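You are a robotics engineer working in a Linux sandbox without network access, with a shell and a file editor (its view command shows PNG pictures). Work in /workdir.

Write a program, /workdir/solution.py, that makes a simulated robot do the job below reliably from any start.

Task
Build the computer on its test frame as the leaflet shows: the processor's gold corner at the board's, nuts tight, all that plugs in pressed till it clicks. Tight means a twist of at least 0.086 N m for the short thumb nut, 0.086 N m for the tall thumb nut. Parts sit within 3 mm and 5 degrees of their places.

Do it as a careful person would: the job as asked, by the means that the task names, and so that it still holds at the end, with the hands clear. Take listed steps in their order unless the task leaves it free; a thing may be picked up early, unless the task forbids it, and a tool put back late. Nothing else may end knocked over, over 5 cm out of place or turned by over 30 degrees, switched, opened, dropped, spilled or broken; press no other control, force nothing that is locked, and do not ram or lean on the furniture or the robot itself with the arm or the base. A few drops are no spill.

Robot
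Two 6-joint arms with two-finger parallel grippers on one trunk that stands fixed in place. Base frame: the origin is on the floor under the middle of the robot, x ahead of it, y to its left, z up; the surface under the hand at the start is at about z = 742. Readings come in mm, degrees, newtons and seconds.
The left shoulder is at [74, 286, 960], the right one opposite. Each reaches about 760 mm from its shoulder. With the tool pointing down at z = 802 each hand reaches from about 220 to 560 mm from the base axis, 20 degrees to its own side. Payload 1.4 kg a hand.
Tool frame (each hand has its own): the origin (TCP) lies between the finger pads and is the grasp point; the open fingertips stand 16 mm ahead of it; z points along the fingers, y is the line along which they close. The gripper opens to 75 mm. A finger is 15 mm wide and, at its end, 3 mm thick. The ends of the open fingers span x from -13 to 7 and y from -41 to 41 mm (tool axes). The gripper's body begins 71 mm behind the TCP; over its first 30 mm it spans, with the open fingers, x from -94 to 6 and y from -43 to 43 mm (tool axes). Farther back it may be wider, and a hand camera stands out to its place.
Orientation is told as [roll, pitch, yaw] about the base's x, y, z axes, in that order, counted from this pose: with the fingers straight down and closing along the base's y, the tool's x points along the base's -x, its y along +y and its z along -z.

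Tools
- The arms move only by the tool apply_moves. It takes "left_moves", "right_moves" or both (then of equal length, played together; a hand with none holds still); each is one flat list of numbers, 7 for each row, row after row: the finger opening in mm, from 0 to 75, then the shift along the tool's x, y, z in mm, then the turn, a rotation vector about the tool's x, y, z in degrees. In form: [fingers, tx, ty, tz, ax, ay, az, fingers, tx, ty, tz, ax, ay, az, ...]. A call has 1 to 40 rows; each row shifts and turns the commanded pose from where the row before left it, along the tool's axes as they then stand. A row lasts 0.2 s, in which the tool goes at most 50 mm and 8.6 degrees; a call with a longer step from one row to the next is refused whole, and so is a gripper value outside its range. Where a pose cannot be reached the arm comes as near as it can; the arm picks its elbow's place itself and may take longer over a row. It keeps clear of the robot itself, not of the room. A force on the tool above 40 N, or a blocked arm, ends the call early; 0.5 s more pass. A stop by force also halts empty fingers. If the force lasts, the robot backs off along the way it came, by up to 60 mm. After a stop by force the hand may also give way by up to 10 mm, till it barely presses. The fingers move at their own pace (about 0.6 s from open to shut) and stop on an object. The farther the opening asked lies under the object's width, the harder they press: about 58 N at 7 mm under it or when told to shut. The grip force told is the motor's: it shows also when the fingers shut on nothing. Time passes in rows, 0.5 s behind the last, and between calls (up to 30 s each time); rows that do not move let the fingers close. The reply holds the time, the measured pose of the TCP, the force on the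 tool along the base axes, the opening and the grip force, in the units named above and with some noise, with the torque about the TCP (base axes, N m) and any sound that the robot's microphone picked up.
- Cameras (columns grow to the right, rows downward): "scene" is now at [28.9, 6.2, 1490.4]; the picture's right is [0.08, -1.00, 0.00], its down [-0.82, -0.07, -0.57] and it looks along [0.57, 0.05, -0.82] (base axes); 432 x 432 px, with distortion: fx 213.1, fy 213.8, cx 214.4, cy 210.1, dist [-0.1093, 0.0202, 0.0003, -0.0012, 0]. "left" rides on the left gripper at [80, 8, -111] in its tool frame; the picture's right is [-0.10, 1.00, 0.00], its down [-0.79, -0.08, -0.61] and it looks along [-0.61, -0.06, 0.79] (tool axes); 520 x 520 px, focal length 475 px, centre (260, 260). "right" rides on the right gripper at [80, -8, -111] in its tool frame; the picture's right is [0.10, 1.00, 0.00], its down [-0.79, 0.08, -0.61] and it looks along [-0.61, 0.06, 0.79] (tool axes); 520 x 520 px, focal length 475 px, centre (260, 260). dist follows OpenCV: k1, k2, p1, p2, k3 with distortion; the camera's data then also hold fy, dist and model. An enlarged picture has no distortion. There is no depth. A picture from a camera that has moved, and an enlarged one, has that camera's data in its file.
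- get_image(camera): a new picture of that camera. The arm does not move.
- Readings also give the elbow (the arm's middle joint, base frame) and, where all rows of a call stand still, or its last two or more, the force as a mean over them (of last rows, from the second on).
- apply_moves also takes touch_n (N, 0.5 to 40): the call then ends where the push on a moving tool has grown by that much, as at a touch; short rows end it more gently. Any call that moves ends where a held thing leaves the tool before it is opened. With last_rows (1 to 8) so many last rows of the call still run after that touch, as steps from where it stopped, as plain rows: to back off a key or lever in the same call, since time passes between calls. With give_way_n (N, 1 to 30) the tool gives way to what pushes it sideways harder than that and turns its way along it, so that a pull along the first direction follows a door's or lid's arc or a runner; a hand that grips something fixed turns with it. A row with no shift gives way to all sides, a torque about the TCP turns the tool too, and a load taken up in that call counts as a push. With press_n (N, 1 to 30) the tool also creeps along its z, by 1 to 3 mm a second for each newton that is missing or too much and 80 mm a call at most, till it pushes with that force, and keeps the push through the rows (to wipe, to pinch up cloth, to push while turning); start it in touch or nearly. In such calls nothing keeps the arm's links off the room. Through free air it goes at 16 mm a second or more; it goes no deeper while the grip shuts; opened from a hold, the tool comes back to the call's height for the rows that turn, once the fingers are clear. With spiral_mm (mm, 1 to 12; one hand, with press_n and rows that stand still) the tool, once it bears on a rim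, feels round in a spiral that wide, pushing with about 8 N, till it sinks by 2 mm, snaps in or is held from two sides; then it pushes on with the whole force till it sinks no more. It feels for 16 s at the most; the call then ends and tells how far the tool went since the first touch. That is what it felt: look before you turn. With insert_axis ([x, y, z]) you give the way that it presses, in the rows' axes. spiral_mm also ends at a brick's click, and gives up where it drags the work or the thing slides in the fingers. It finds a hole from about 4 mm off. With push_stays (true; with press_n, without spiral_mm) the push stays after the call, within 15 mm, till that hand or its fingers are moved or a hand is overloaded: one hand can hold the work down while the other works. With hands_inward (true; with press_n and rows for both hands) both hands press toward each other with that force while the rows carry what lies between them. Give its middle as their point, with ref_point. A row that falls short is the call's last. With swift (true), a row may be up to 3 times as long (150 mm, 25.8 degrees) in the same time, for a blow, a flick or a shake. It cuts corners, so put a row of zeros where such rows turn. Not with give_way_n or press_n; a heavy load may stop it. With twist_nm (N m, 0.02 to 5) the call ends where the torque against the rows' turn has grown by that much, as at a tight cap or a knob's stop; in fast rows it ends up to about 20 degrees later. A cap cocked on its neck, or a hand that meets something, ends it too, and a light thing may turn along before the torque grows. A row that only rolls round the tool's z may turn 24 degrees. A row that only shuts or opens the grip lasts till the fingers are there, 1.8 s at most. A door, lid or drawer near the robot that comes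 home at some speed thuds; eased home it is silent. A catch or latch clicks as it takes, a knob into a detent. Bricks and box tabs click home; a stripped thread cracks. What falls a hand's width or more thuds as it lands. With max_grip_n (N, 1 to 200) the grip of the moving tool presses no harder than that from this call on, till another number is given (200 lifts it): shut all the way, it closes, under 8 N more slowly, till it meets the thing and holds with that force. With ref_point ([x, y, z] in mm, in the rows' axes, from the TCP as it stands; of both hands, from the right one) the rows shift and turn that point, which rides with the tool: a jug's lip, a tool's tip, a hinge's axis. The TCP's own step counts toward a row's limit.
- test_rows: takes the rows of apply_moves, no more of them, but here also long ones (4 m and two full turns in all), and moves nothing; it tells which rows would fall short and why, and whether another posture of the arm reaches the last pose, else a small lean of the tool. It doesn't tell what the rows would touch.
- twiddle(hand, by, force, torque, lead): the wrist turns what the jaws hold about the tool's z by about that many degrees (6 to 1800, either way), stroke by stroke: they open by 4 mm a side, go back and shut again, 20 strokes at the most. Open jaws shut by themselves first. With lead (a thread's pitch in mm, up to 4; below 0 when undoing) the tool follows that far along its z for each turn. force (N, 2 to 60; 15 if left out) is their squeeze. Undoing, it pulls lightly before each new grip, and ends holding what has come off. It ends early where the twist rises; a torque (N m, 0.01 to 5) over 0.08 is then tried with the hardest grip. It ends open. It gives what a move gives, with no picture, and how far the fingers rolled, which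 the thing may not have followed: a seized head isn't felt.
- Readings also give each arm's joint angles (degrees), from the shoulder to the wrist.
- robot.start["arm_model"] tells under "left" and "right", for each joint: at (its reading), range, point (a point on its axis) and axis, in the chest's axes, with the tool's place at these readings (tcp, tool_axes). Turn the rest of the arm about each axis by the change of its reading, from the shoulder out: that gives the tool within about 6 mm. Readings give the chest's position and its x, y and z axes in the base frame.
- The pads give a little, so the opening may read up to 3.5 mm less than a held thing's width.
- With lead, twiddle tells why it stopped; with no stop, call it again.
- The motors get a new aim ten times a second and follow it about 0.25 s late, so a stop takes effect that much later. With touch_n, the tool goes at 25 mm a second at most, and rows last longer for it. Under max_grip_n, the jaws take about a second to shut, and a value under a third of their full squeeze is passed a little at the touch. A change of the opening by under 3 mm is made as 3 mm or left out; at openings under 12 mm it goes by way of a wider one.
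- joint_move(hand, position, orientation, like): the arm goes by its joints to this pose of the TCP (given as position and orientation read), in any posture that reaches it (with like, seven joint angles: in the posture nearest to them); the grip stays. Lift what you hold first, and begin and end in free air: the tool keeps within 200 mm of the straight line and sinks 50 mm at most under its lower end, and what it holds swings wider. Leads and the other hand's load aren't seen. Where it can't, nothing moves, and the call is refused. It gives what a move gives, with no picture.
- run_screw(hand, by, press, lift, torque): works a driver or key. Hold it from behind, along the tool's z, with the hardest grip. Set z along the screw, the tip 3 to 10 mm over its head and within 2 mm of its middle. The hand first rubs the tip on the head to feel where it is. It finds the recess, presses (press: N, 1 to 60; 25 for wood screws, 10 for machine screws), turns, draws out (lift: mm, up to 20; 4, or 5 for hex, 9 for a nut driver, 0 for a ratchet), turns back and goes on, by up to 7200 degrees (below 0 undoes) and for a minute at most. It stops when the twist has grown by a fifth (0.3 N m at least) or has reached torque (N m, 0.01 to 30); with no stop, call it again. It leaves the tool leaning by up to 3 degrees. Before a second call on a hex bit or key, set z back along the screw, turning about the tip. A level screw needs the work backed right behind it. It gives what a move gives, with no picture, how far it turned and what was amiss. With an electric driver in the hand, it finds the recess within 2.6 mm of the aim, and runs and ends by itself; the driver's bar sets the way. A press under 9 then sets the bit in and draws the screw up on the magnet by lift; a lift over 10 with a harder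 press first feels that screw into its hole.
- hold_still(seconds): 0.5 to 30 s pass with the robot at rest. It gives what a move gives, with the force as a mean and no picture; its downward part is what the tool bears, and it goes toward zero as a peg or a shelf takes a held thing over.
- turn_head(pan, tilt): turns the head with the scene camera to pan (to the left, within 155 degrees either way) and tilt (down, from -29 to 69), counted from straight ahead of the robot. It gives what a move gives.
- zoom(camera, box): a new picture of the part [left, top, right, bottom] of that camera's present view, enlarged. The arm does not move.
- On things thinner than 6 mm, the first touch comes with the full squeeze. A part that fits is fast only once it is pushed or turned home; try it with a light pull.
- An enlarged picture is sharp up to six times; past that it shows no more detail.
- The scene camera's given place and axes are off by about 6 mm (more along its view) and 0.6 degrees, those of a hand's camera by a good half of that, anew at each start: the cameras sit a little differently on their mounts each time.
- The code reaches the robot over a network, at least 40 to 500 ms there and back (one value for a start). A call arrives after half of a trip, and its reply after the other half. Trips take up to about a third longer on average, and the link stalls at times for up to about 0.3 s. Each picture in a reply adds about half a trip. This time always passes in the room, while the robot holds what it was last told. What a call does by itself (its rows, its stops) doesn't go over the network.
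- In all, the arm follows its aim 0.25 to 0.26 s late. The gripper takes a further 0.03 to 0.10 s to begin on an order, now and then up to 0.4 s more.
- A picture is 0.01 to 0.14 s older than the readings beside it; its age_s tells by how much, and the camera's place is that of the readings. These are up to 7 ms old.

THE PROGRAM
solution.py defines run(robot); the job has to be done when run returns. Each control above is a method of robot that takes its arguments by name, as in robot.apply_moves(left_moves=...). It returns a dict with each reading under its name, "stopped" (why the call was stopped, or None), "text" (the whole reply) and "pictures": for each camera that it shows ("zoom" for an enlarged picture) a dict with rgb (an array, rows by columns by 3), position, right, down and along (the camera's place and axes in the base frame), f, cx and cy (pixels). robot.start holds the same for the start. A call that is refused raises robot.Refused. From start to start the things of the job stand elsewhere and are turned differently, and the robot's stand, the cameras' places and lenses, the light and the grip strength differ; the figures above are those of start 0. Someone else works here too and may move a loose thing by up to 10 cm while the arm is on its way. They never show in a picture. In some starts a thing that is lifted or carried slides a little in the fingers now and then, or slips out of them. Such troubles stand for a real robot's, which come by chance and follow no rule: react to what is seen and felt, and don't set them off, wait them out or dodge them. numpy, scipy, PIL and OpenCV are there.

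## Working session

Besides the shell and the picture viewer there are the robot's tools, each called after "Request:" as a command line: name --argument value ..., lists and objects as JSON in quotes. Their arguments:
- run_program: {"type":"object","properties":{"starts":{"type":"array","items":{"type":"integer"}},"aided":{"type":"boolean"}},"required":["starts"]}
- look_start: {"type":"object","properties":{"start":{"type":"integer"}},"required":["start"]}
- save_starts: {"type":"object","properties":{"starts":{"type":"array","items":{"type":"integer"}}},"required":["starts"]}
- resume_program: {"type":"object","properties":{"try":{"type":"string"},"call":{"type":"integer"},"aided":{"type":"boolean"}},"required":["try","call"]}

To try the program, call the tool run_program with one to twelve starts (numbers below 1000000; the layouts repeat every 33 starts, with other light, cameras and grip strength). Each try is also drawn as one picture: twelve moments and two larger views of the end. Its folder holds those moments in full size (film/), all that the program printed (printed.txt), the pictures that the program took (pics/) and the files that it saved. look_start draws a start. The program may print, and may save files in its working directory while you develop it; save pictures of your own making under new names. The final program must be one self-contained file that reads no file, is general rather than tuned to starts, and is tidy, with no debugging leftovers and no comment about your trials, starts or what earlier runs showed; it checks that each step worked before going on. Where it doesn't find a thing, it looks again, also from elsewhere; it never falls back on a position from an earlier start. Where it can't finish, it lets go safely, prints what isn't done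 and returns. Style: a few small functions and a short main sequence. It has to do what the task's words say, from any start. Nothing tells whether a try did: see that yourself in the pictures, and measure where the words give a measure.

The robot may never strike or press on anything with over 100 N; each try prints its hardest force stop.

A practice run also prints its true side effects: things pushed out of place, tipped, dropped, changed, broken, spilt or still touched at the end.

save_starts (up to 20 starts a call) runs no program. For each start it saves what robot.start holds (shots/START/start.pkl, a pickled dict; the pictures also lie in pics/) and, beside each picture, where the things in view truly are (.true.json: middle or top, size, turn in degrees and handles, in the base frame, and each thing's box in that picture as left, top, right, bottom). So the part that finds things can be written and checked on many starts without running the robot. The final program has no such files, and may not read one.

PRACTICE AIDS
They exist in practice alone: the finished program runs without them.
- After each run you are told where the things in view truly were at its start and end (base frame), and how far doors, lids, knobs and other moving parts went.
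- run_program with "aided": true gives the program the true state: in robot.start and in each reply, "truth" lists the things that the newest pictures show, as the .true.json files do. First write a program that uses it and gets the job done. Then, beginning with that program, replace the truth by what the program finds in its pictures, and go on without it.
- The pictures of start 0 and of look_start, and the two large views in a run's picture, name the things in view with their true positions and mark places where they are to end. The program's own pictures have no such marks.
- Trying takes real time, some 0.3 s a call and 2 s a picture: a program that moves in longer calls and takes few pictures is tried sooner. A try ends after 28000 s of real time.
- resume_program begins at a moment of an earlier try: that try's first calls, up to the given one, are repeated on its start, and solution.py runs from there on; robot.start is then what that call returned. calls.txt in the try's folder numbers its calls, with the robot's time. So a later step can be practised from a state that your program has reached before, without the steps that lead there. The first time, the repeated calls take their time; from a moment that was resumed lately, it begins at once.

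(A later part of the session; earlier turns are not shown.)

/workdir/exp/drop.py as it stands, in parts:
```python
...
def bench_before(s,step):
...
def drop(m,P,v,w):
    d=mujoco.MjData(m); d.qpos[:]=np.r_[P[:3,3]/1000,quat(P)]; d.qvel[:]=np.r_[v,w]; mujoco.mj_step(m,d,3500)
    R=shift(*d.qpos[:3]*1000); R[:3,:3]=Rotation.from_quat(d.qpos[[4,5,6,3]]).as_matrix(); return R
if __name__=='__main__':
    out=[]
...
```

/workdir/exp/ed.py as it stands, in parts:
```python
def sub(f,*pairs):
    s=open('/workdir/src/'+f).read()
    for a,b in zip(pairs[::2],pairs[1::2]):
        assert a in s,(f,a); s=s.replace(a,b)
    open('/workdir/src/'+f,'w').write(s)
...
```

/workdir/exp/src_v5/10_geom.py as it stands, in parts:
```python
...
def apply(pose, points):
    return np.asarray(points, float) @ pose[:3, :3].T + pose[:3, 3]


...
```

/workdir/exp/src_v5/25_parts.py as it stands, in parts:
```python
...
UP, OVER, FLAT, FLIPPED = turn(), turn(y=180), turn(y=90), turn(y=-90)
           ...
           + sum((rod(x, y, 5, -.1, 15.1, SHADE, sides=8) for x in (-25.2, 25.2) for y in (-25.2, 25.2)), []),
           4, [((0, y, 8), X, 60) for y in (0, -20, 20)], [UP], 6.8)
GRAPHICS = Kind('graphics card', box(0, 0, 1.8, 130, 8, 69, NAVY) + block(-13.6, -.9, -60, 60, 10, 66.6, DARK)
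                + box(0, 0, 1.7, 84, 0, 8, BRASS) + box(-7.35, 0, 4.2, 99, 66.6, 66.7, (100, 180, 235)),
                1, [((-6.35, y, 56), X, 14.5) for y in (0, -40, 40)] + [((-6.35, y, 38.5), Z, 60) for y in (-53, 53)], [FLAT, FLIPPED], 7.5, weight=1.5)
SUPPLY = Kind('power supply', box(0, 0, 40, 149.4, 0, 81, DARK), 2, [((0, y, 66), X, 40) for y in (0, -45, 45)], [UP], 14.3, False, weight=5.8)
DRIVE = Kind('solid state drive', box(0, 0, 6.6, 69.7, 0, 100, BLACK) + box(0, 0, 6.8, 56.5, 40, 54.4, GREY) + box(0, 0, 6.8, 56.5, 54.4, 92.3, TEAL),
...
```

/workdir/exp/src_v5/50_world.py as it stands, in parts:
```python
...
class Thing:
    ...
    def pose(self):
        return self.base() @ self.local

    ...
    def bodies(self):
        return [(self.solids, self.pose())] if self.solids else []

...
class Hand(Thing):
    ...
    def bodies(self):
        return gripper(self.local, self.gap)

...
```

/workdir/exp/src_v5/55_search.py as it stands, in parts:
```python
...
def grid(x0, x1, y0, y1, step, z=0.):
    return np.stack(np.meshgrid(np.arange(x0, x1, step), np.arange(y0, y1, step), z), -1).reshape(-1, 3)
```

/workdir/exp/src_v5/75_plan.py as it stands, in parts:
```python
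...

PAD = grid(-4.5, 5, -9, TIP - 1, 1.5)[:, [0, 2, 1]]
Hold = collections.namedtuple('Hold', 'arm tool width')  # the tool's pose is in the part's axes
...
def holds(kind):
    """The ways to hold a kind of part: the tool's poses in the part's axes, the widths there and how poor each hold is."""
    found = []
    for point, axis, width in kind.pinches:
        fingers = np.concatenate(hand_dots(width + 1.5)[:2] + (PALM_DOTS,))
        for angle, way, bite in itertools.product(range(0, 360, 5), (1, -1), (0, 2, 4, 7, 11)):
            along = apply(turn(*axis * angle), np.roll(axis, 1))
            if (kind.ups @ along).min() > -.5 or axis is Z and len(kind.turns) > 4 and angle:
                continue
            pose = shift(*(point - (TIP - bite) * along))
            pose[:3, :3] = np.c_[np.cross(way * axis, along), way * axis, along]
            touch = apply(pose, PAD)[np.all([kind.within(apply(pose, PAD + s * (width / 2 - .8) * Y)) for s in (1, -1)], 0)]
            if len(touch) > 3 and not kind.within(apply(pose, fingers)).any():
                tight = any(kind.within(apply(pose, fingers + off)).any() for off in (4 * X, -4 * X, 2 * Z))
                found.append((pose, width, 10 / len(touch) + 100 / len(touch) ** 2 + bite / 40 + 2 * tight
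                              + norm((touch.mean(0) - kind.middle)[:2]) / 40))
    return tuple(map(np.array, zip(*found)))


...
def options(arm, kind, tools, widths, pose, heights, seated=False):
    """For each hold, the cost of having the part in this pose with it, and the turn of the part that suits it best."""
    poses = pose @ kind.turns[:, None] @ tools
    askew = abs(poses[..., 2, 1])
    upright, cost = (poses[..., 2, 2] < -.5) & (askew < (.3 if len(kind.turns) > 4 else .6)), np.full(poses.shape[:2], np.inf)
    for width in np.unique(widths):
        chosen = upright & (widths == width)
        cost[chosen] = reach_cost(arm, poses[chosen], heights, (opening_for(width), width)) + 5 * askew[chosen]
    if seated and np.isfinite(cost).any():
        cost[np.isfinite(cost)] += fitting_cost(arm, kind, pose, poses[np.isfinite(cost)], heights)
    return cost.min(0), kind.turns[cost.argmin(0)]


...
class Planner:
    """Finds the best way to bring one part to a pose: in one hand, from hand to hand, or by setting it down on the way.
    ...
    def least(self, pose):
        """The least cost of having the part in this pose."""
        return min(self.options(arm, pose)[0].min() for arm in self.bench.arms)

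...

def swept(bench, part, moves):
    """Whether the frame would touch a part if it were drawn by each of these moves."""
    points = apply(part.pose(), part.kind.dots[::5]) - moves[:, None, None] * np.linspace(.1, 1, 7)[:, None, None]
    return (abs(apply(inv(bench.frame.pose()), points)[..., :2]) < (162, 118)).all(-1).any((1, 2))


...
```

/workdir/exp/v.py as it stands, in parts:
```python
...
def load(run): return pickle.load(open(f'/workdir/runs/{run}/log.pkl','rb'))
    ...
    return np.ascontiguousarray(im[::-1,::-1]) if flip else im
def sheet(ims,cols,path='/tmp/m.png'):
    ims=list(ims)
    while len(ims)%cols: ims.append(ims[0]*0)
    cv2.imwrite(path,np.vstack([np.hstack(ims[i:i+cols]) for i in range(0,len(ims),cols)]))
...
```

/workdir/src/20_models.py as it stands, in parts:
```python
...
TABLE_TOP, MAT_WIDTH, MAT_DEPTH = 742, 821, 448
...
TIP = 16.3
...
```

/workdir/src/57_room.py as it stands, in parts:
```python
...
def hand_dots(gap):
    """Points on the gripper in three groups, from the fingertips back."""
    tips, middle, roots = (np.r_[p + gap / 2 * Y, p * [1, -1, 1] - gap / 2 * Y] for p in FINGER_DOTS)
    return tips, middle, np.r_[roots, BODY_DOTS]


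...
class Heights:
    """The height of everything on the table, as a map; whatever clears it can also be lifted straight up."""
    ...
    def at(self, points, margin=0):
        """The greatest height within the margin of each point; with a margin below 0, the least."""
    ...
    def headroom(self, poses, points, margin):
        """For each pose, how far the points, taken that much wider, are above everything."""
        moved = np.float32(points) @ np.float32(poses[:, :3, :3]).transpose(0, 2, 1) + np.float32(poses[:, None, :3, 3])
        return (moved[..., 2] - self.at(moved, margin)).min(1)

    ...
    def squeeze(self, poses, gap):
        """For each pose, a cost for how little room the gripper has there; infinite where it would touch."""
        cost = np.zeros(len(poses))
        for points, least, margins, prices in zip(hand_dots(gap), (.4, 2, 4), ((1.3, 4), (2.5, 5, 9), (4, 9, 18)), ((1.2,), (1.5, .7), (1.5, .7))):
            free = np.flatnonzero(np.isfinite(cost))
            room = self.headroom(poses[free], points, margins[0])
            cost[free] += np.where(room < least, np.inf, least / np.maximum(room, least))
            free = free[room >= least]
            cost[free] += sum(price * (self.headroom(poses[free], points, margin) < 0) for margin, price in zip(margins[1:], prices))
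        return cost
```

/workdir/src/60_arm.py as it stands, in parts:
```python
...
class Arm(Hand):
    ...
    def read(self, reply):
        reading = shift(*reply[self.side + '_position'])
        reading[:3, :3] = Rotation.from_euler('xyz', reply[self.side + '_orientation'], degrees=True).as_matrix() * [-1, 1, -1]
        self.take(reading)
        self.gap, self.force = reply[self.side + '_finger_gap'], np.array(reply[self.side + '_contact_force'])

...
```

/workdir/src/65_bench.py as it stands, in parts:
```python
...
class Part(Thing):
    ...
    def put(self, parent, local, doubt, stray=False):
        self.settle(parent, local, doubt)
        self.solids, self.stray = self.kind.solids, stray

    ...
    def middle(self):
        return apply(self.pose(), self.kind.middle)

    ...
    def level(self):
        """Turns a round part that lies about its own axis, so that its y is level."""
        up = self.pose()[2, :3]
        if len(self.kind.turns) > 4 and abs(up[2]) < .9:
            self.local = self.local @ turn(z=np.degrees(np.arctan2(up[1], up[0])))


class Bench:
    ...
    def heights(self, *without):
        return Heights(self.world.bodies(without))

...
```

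```bash
cd /workdir && cat > /tmp/e.py <<'EOF'
exec(open('exp/ed.py').read())
sub('75_plan.py',"(askew < (.3 if len(kind.turns) > 4 else .6))","(askew < (.55 if len(kind.turns) > 4 else .75))")
EOF
python /tmp/e.py; cat > exp/t_drop.py <<'EOF'
_n=__name__; __name__='x'
exec(open('/workdir/exp/drop.py').read())
def cases(tag):
    last=None
    for s,step,k,R in pickle.load(open(f'/workdir/exp/drops_{tag}.pkl','rb')):
        if last!=(s,step): b,part,goal=bench_before(s,step); last=s,step
        part.put(None,R,(1,)*6); part.level(); yield (s,step,k),b,part,goal
def tilt(part): return np.degrees(np.arccos(min(1,(part.pose()[2,:3]@part.kind.ups.T).max())))
if _n=='__main__':
    res=[]
    for key,b,part,goal in cases(sys.argv[1]):
        P=Planner(b,part); c=P.least(P.start); res.append((key,c,tilt(part)))
        if not np.isfinite(c): print(key,part.name,part.middle().round(),'up',part.pose()[2,:3].round(1),'lean %.0f'%tilt(part),flush=True)
    pickle.dump(res,open(f'/tmp/drop_{sys.argv[1]}.pkl','wb')); print(len(res),sum(not np.isfinite(r[1]) for r in res))
EOF
export OMP_NUM_THREADS=1 OPENBLAS_NUM_THREADS=1; time (python exp/t_drop.py a > /tmp/da.txt & python exp/t_drop.py b > /tmp/db.txt; wait); cat /tmp/da.txt /tmp/db.txt | sort -t, -k2n | cut -c1-120
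```

```text
(19, 0, 2) main board [488.  47. 797.] up [-0.  -0.4  0.9] lean 25
(4, 0, 2) main board [543. 170. 798.] up [-0.1 -0.3  0.9] lean 21
280 62
291 65
(19, 1, 2) short thumb nut [327.  20. 757.] up [ 1. -0.  0.] lean 0
(2, 1, 1) short thumb nut [205. 442. 750.] up [ 1. -0.  0.] lean 0
(3, 1, 2) short thumb nut [439.  70. 757.] up [1. 0. 0.] lean 0
(14, 3, 2) processor [411. 140. 758.] up [-0.4  0.   0.9] lean 23
(2, 3, 1) processor [192. 270. 758.] up [-0. -0.  1.] lean 0
(2, 4, 2) beeper [311.  30. 769.] up [1. 0. 0.] lean 0
(0, 5, 0) wireless card [327. 301. 750.] up [1. 0. 0.] lean 0
(0, 5, 1) wireless card [378. 295. 759.] up [-0.8  0.3  0.4] lean 35
(0, 5, 2) wireless card [418. 206. 750.] up [-1.  0.  0.] lean 0
(1, 5, 1) wireless card [328. 256. 759.] up [ 0.8  0.5 -0.3] lean 34
(1, 5, 2) wireless card [346. 218. 750.] up [-1. -0.  0.] lean 0
(14, 5, 0) wireless card [413. 276. 758.] up [-0.8  0.1 -0.6] lean 35
(14, 5, 1) wireless card [385. 270. 750.] up [1. 0. 0.] lean 0
(14, 5, 2) wireless card [482. 155. 748.] up [-0.9 -0.5 -0. ] lean 31
(18, 5, 1) wireless card [297. 254. 760.] up [1. 0. 0.] lean 0
(19, 5, 2) wireless card [394.  95. 749.] up [-1.  0.  0.] lean 0
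(2, 5, 2) wireless card [281. 239. 750.] up [-1.  0.  0.] lean 0
(3, 5, 0) wireless card [382. 247. 750.] up [1. 0. 0.] lean 0
(3, 5, 2) wireless card [436.  78. 751.] up [-1. -0.  0.] lean 0
(4, 5, 0) wireless card [491. 315. 755.] up [-0.9 -0.  -0.4] lean 26
(4, 5, 1) wireless card [481. 304. 760.] up [-0.8 -0.5 -0.4] lean 40
(4, 5, 2) wireless card [481. 210. 750.] up [-1.  0.  0.] lean 0
(6, 5, 1) wireless card [332. 210. 758.] up [ 0.9 -0.2 -0.5] lean 30
(6, 5, 2) wireless card [325. 138. 750.] up [1. 0. 0.] lean 0
(8, 5, 0) wireless card [412. 267. 754.] up [-0.9 -0.  -0.4] lean 22
(0, 6, 0) coin cell [361. 365. 755.] up [-0.8  0.1 -0.5] lean 32
(0, 6, 2) coin cell [358. 236. 752.] up [-1.   0.3  0.1] lean 16
(14, 6, 0) coin cell [405. 333. 758.] up [-0.4 -0.5  0.7] lean 42
(18, 6, 2) coin cell [284. 271. 750.] up [1. 0. 0.] lean 0
(19, 6, 1) coin cell [421. 263. 749.] up [-1. -0.  0.] lean 0
(19, 6, 2) coin cell [ 433. -115.  772.] up [0.6 0.6 0.6] lean 51
(2, 6, 0) coin cell [234. 389. 754.] up [ 0.9 -0.  -0.5] lean 28
(2, 6, 2) coin cell [393.  80. 751.] up [-1. -0.  0.] lean 0
(3, 6, 0) coin cell [395. 279. 755.] up [ 0.8 -0.1 -0.5] lean 32
(3, 6, 2) coin cell [390. 238. 756.] up [-0.8 -0.5  0.4] lean 40
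(4, 6, 0) coin cell [478. 363. 750.] up [-1. -0. -0.] lean 0
(4, 6, 1) coin cell [453. 352. 755.] up [ 0.8 -0.2 -0.5] lean 32
(6, 6, 1) coin cell [356. 279. 750.] up [-1. -0.  0.] lean 0
(0, 7, 0) memory module [ 426. -158.  749.] up [ 1.  -0.  -0.2] lean 12
(0, 7, 2) memory module [419. -20. 760.] up [0.8 0.  0.6] lean 36
(1, 7, 1) memory module [ 411. -172.  750.] up [ 1.  -0.  -0.3] lean 15
(1, 7, 2) memory module [ 378. -152.  751.] up [-1.   0.  -0.3] lean 17
(14, 7, 2) memory module [532. -87. 745.] up [-1. -0.  0.] lean 0
(18, 7, 1) memory module [ 382. -218.  756.] up [ 0.8 -0.  -0.6] lean 37
(18, 7, 2) memory module [361. -93. 772.] up [-0.9  0.   0.4] lean 23
(19, 7, 0) memory module [ 473. -314.  762.] up [-0.8  0.  -0.6] lean 39
(2, 7, 2) memory module [366. -87. 774.] up [-1.  -0.   0.2] lean 9
(3, 7, 2) memory module [367.  37. 773.] up [ 1.  -0.   0.2] lean 9
(6, 7, 2) memory module [ 376. -226.  747.] up [-1.   0.  -0.1] lean 7
(8, 7, 0) memory module [ 491. -245.  763.] up [-0.7 -0.  -0.7] lean 43
(8, 7, 1) memory module [ 498. -208.  766.] up [ 1.   0.  -0.1] lean 6
(0, 8, 1) memory module [ 434. -246.  762.] up [-0.8 -0.  -0.6] lean 40
(0, 8, 2) memory module [ 424. -209.  759.] up [-0.8 -0.   0.6] lean 36
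(1, 8, 0) memory module [ 443. -253.  762.] up [-0.8  0.  -0.6] lean 37
(1, 8, 2) memory module [ 447. -176.  757.] up [ 0.7  0.  -0.7] lean 43
(14, 8, 0) memory module [ 516. -220.  759.] up [-0.8 -0.   0.6] lean 36
(14, 8, 1) memory module [ 523. -242.  769.] up [-1. -0.  0.] lean 0
(18, 8, 0) memory module [ 381. -277.  769.] up [1. 0. 0.] lean 0
(18, 8, 2) memory module [ 363. -172.  759.] up [ 0.9 -0.  -0.4] lean 22
(19, 8, 2) memory module [ 445. -228.  752.] up [ 1. -0.  0.] lean 0
(2, 8, 1) memory module [ 376. -207.  769.] up [1. 0. 0.] lean 0
(2, 8, 2) memory module [378.   5. 785.] up [-0.8  0.  -0.6] lean 40
(3, 8, 0) memory module [ 477. -322.  759.] up [-0.8  0.   0.6] lean 36
(3, 8, 2) memory module [ 448. -259.  745.] up [1. 0. 0.] lean 0
(4, 8, 0) memory module [ 545. -251.  762.] up [-0.8  0.  -0.6] lean 37
(4, 8, 2) memory module [ 523. -155.  747.] up [ 1.  -0.  -0.1] lean 6
(6, 8, 0) memory module [ 426. -327.  771.] up [-1.  -0.   0.1] lean 6
(6, 8, 1) memory module [ 424. -310.  769.] up [ 1. -0. -0.] lean 0
(6, 8, 2) memory module [ 426. -298.  769.] up [-1.  0. -0.] lean 0
(8, 8, 0) memory module [ 486. -293.  771.] up [-1.   0.   0.2] lean 14
(8, 8, 2) memory module [ 486. -211.  756.] up [-0.7  0.   0.7] lean 42
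(19, 10, 2) tall thumb nut [353. -70. 771.] up [ 1.  -0.   0.1] lean 0
(1, 12, 2) cooler fan [ 341. -187.  763.] up [ 0.   0.5 -0.9] lean 152
(2, 12, 0) cooler fan [ 190. -355.  755.] up [-0.   0.1  1. ] lean 8
(2, 12, 1) cooler fan [ 182. -355.  754.] up [-0.   0.1  1. ] lean 7
(2, 12, 2) cooler fan [ 258. -343.  756.] up [ 0.  0. -1.] lean 180
(1, 13, 1) graphics card [ 438. -248.  773.] up [ 1.  -0.   0.2] lean 12
(14, 13, 1) graphics card [ 527. -305.  790.] up [-0.8  0.1  0.6] lean 40
(19, 13, 0) graphics card [ 470. -351.  772.] up [ 1.  -0.   0.2] lean 12
(19, 13, 1) graphics card [ 466. -351.  772.] up [1.  0.  0.2] lean 12
(2, 13, 0) graphics card [ 374. -295.  789.] up [-0.9  0.   0.5] lean 31
(3, 13, 0) graphics card [ 468. -409.  790.] up [-0.8 -0.1  0.6] lean 38
(3, 13, 1) graphics card [ 459. -412.  774.] up [-0.8  0.  -0.6] lean 34
(4, 13, 2) graphics card [ 499. -162.  763.] up [-0.9 -0.   0.4] lean 25
(6, 13, 0) graphics card [ 434. -335.  773.] up [1.  0.  0.2] lean 12
(6, 13, 2) graphics card [ 362. -202.  755.] up [1.  0.  0.2] lean 14
(8, 13, 0) graphics card [ 487. -338.  790.] up [-0.8 -0.1  0.6] lean 40
(1, 14, 2) power supply [ 496. -106.  790.] up [ 1.  -0.1  0.1] lean 83
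(19, 14, 2) power supply [390.  53. 784.] up [1. 0. 0.] lean 90
(4, 14, 2) power supply [ 495. -239.  788.] up [-1.   0.   0.1] lean 82
(0, 15, 0) solid state drive [ 604. -118.  748.] up [ 1.   0.  -0.1] lean 4
(0, 15, 1) solid state drive [ 607. -184.  808.] up [ 0.2 -0.7  0.7] lean 43
(0, 15, 2) solid state drive [578. -45. 749.] up [ 1.   0.  -0.1] lean 4
(1, 15, 0) solid state drive [ 575. -167.  782.] up [ 0.8 -0.1  0.5] lean 33
(1, 15, 2) solid state drive [ 578. -124.  764.] up [-0.8 -0.5  0. ] lean 33
(14, 15, 0) solid state drive [ 666. -142.  758.] up [ 1.   0.  -0.3] lean 15
(14, 15, 1) solid state drive [ 688. -179.  766.] up [ 0.9  0.1 -0.4] lean 23
(19, 15, 1) solid state drive [ 622. -319.  810.] up [-0.4 -0.1  0.9] lean 26
(3, 15, 0) solid state drive [ 538. -287.  766.] up [-0.8  0.6  0. ] lean 37
(3, 15, 1) solid state drive [ 625. -285.  767.] up [ 0.9  0.  -0.4] lean 25
(4, 15, 0) solid state drive [ 683. -212.  813.] up [-0.5 -0.   0.9] lean 28
(4, 15, 1) solid state drive [ 701. -201.  806.] up [-0.2 -0.3  0.9] lean 20
(4, 15, 2) solid state drive [ 617. -197.  770.] up [-1.  0.  0.] lean 2
(8, 15, 0) solid state drive [ 634. -251.  806.] up [-0.3  0.   0.9] lean 18
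(8, 15, 1) solid state drive [ 678. -212.  765.] up [ 0.9  0.  -0.4] lean 23
(8, 15, 2) solid state drive [ 645. -170.  745.] up [-1.  0.  0.] lean 0
(0, 16, 1) solid state drive [ 586. -264.  812.] up [-0.5  0.   0.8] lean 32
(14, 16, 0) solid state drive [ 668. -184.  768.] up [ 0.9 -0.  -0.5] lean 27
(14, 16, 1) solid state drive [ 662. -230.  771.] up [ 1. -0. -0.] lean 0
(19, 16, 1) solid state drive [ 620. -282.  767.] up [ 0.9  0.  -0.4] lean 26
(3, 16, 0) solid state drive [ 630. -372.  808.] up [-0.6  0.1  0.8] lean 36
(4, 16, 0) solid state drive [ 733. -264.  766.] up [-0.9 -0.  -0.4] lean 24
(8, 16, 1) solid state drive [ 608. -223.  769.] up [ 0.9 -0.1 -0.4] lean 24
(14, 17, 2) boot stick [371. 117. 764.] up [-0.   1.  -0.2] lean 88
(8, 17, 2) boot stick [ 505. -150.  758.] up [ 0.6 -0.8  0. ] lean 52
(0, 18, 1) aerial [ 667. -272.  747.] up [ 1. -0. -0.] lean 0
(0, 18, 2) aerial [ 672. -222.  747.] up [ 1. -0. -0.] lean 0
(1, 18, 0) aerial [ 644. -342.  753.] up [ 1. -0. -0.] lean 0
(1, 18, 2) aerial [ 483. -162.  747.] up [ 1. -0. -0.] lean 0
(19, 18, 2) aerial [ 477. -314.  753.] up [ 1.  0. -0.] lean 0
(4, 18, 0) aerial [ 737. -293.  753.] up [ 1.  0. -0.] lean 0
(8, 18, 1) aerial [ 711. -317.  747.] up [ 1. -0. -0.] lean 0
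(1, 19, 2) aerial [ 642. -211.  752.] up [ 1.   0.  -0.1] lean 6
(3, 19, 2) aerial [ 528. -365.  753.] up [ 1. -0. -0.] lean 0
(4, 19, 1) aerial [ 769. -321.  747.] up [ 1. -0. -0.] lean 0
real	2m27.180s
user	3m52.802s
sys	0m27.840s
```

```bash
cd /workdir && cat > /tmp/e.py <<'EOF'
exec(open('exp/ed.py').read())
sub('75_plan.py',"PAD = grid(-4.5, 5, -9, TIP - 1, 1.5)","PAD = grid(-4.5, 5, -8.2, TIP, 1.5)",
"(1, -1), (0, 2, 4, 7, 11)):","(1, -1), (-1, 0, 1, 2, 4, 7, 11)):",
"100 / len(touch) ** 2 + bite / 40","100 / len(touch) ** 2 + abs(bite) / 40")
sub('57_room.py',
"""        for points, least, margins, prices in zip(hand_dots(gap), (.4, 2, 4), ((1.3, 4), (2.5, 5, 9), (4, 9, 18)), ((1.2,), (1.5, .7), (1.5, .7))):""",
"""        for points, least, margins, prices in zip(hand_dots(gap), (-.8, 2, 4), ((1.3, 4), (2.5, 5, 9), (4, 9, 18)), ((1.2,), (1.5, .7), (1.5, .7))):""",
"cost[free] += np.where(room < least, np.inf, least / np.maximum(room, least))",
"cost[free] += np.where(room < least, np.inf, max(least, .4) / room.clip(.4) + (.4 - room).clip(0))",
"(self.headroom(poses[free], points, margin) < 0)","(self.headroom(poses[free], points, margin) < min(least, 0))")
sub('25_parts.py' if 'FAN =' in open('src/25_parts.py').read() else '20_models.py',"for y in (0, -20, 20)], [UP], 6.8)","for y in (0, -20, 20)], [UP, OVER], 6.8)")
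EOF
python /tmp/e.py; export OMP_NUM_THREADS=1 OPENBLAS_NUM_THREADS=1; time (python exp/t_drop.py a > /tmp/da.txt & python exp/t_drop.py b > /tmp/db.txt; wait); cat /tmp/da.txt /tmp/db.txt | sort -t, -k2n | cut -c1-120 | awk '{k=$4" "$5; n[k]++; if ($NF<5) z[k]=z[k] " " $1 $2 $3} END {for (k in n) print k, n[k], z[k]}'
```

```text
boot stick 2 
coin cell 8  (18,6,2) (19,6,1) (2,6,2) (4,6,0) (6,6,1)
cooler fan 2 
tall thumb 1  (19,10,2)
beeper [311. 1  (2,4,2)
processor [192. 1  (2,3,1)
aerial [ 9  (0,18,1) (1,18,0) (1,18,2) (19,18,2) (4,18,0) (8,18,1) (3,19,2) (4,19,1)
graphics card 11 
short thumb 3  (19,1,2) (2,1,1) (3,1,2)
  2 
wireless card 11  (0,5,2) (1,5,2) (19,5,2) (2,5,2) (3,5,0) (3,5,2)
power supply 3 
solid state 21  (0,15,0) (0,15,2) (4,15,2) (8,15,2) (14,16,1)
memory module 21  (14,7,2) (3,8,2)
real	2m55.769s
user	4m39.945s
sys	0m29.744s
```

```bash
cd /workdir && cat > exp/t_dropview.py <<'EOF'
__name__='y'
exec(open('/workdir/exp/t_drop.py').read())
def topview(b,part,text,half=110,size=170,mid=None,arrow=None):
    mid=part.middle() if mid is None else mid; H=b.heights(part,*b.arms); G=Heights(part.bodies())
    g=np.linspace(half,-half,size); p=np.stack(np.meshgrid(mid[0]+g,mid[1]+g,800,indexing='ij'),-1)[:,:,0]
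    im=cv2.applyColorMap(np.uint8(np.clip(((H.at(p)-738).clip(0))**.6*15,0,255)),cv2.COLORMAP_BONE); h=G.at(p); k=h>730
    im[k]=np.c_[0*h[k],np.clip((h[k]-745)*7,0,255),255+0*h[k]]
    if arrow is not None: cv2.arrowedLine(im,*[tuple(int(v) for v in ((mid-a)[1::-1]/half+1)*size/2) for a in arrow],(0,255,0),1)
    cv2.putText(im,text,(1,10),0,.36,(255,255,0),1); return np.pad(im,((1,1),(1,1),(0,0)))
def montage(ims,n=9):
    ims=ims+[0*ims[0]]*(-len(ims)%n); cv2.imwrite('/tmp/m.png',np.vstack([np.hstack(ims[i:i+n]) for i in range(0,len(ims),n)]))
def failing(tag):
    bad={r[0] for r in pickle.load(open(f'/tmp/drop_{tag}.pkl','rb')) if not np.isfinite(r[1])}
    for s,step,k,R in pickle.load(open(f'/workdir/exp/drops_{tag}.pkl','rb')):
        if (s,step,k) in bad:
            b,part,goal=bench_before(s,step); part.put(None,R,(1,)*6); part.level(); yield (s,step,k),b,part,goal
if sys.argv[1:]==['view']:
    L=sorted([(key[1],topview(b,p,'%d,%d,%d x%d y%d'%(*key,*p.middle()[:2]),size=130,half=max(50,p.kind.size*.8))) for t in 'ab' for key,b,p,g in failing(t)],key=lambda f:f[0]); montage([i for _,i in L],11)
EOF
python exp/t_dropview.py view
```

```text
(no output)
```

View /tmp/m.png

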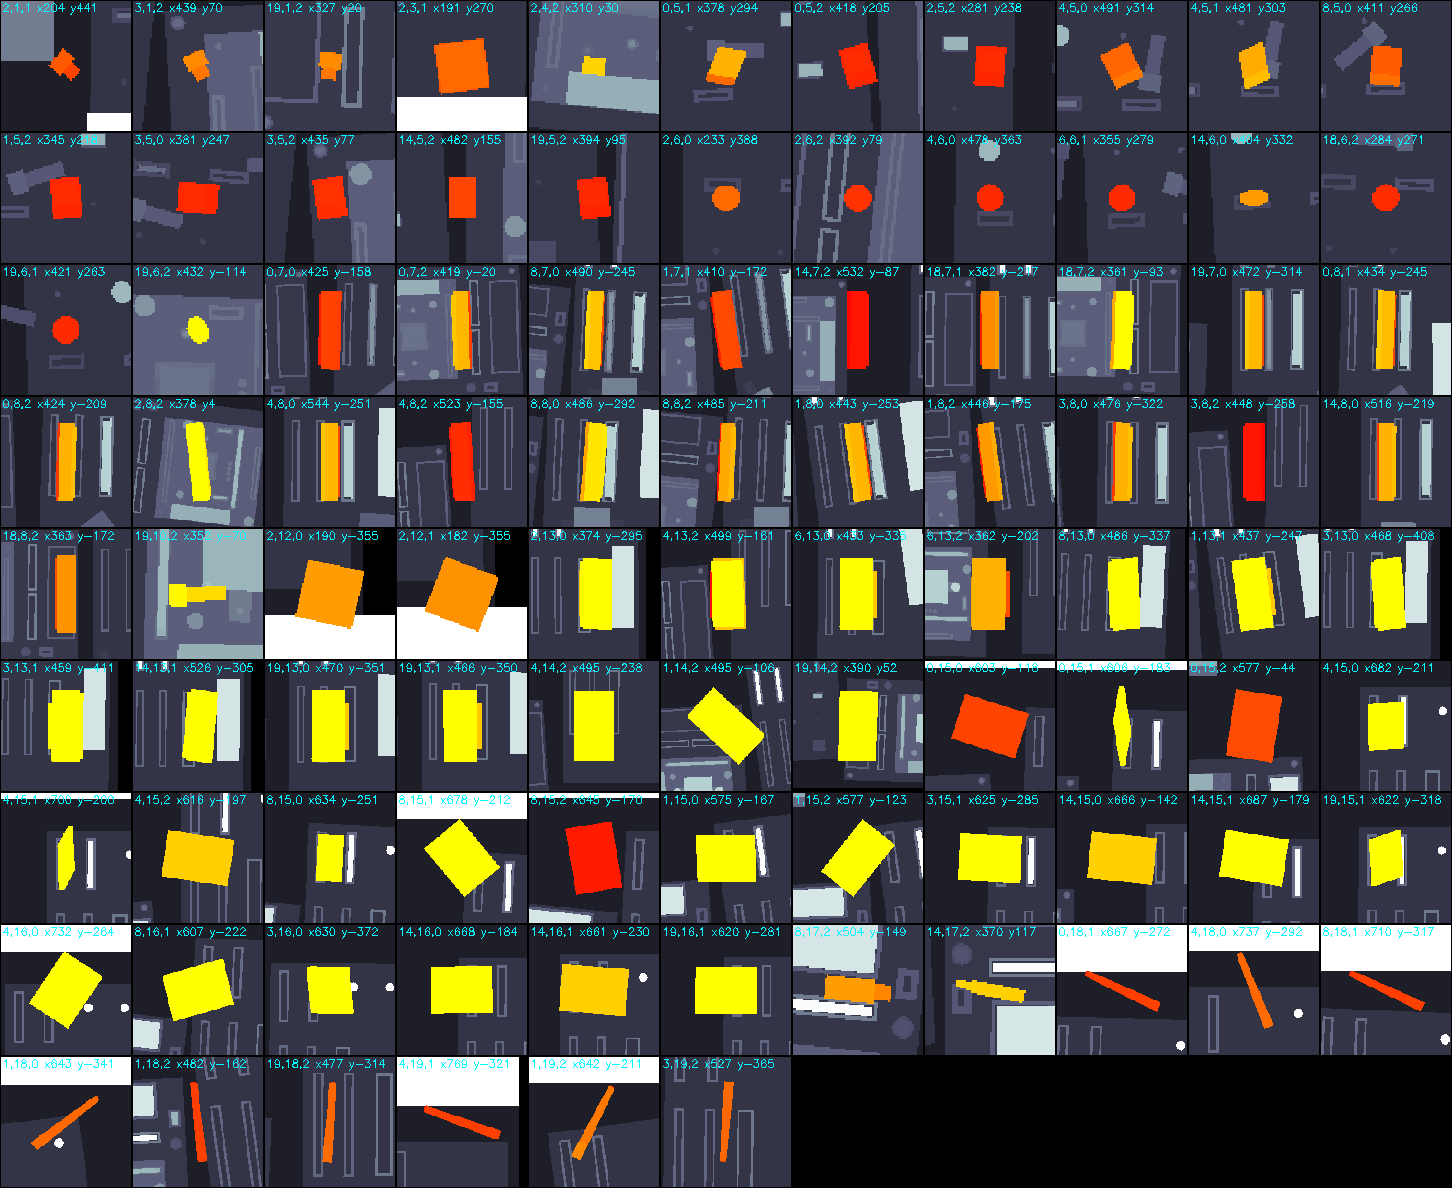

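```bash
cd /workdir && cat > /tmp/e.py <<'EOF'
exec(open('exp/ed.py').read())
f='25_parts.py' if 'FAN =' in open('src/25_parts.py').read() else '20_models.py'
sub(f,"[((-6.35, y, 38.5), Z, 60) for y in (-53, 53)], [FLAT, FLIPPED], 7.5, weight=1.5)",
"[((-6.35, y, 38.5), Z, 60) for y in (-53, 53)]\n                + [((-7, y, 38.3), Z, 56.6) for y in (-30, 0, 30)], [FLAT, FLIPPED], 7.5, weight=1.5)")
sub('75_plan.py',"def swept(bench, part, moves):",'''def slides(part, heights, random, count=2000, step=6):
    """Ways in which a fingertip may push a part through its middle or drag it by its top, as far as nothing is in the way.

    Gives where the fingertip starts, its move, whether it drags, and the shift and turn of the part; points in the plane are complex."""
    def spatial(flat, z=0):
        return np.stack([flat.real, flat.imag, z + 0 * flat.real], -1)

    own, middle, points = Heights(part.bodies()), part.middle() @ [1, 1j, 0], apply(part.pose(), part.kind.dots)
    points = points[random.permutation(len(points))[:120]]
    ways, drags = np.exp(2j * np.pi * random.random(count)), random.random(count) < .7
    behind = (own.at(spatial(middle - np.arange(100)[:, None] * ways), 2) < TABLE_TOP).argmax(0) + random.uniform(4, 10, count)
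    starts = np.where(drags, middle + .7 * (random.choice(points @ [1, 1j, 0], count) - middle), middle - behind * ways)
    slack, angles, free, found = np.where(drags, 0, 8), np.zeros(count), np.ones(count, bool), []
    sunk = (heights.at(points, -1) - points[:, 2] - 1).clip(0).sum()
    for length in range(step, 150, step):
        angles = angles + step * (ways * np.conj((starts - middle) * np.exp(1j * angles))).imag / (abs(starts - middle) ** 2 + part.kind.size ** 2 / 10)
        shifts = length * ways + (starts - middle) * (1 - np.exp(1j * angles))
        moved = spatial(middle + shifts[:, None] + (points @ [1, 1j, 0] - middle) * np.exp(1j * angles)[:, None], points[:, 2])
        free &= (heights.at(moved, -1) - points[:, 2] - 1).clip(0).sum(1) < sunk + 3
        found += [np.c_[spatial(starts), spatial((length + slack) * ways), drags, spatial(shifts), np.zeros((count, 2)), np.degrees(angles)][free]]
    return np.split(np.concatenate(found), [3, 6, 7], 1)


def swept(bench, part, moves):''')
EOF
python /tmp/e.py; grep -n "GRAPHICS = " -A3 src/2*.py | cut -c1-200
```

```text
src/25_parts.py:56:GRAPHICS = Kind('graphics card', box(0, 0, 1.8, 130, 8, 69, NAVY) + block(-13.6, -.9, -60, 60, 10, 66.6, DARK)
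src/25_parts.py-57-                + box(0, 0, 1.7, 84, 0, 8, BRASS) + box(-7.35, 0, 4.2, 99, 66.6, 66.7, (100, 180, 235)),
src/25_parts.py-58-                1, [((-6.35, y, 56), X, 14.5) for y in (0, -40, 40)] + [((-6.35, y, 38.5), Z, 60) for y in (-53, 53)]
src/25_parts.py-59-                + [((-7, y, 38.3), Z, 56.6) for y in (-30, 0, 30)], [FLAT, FLIPPED], 7.5, weight=1.5)
```

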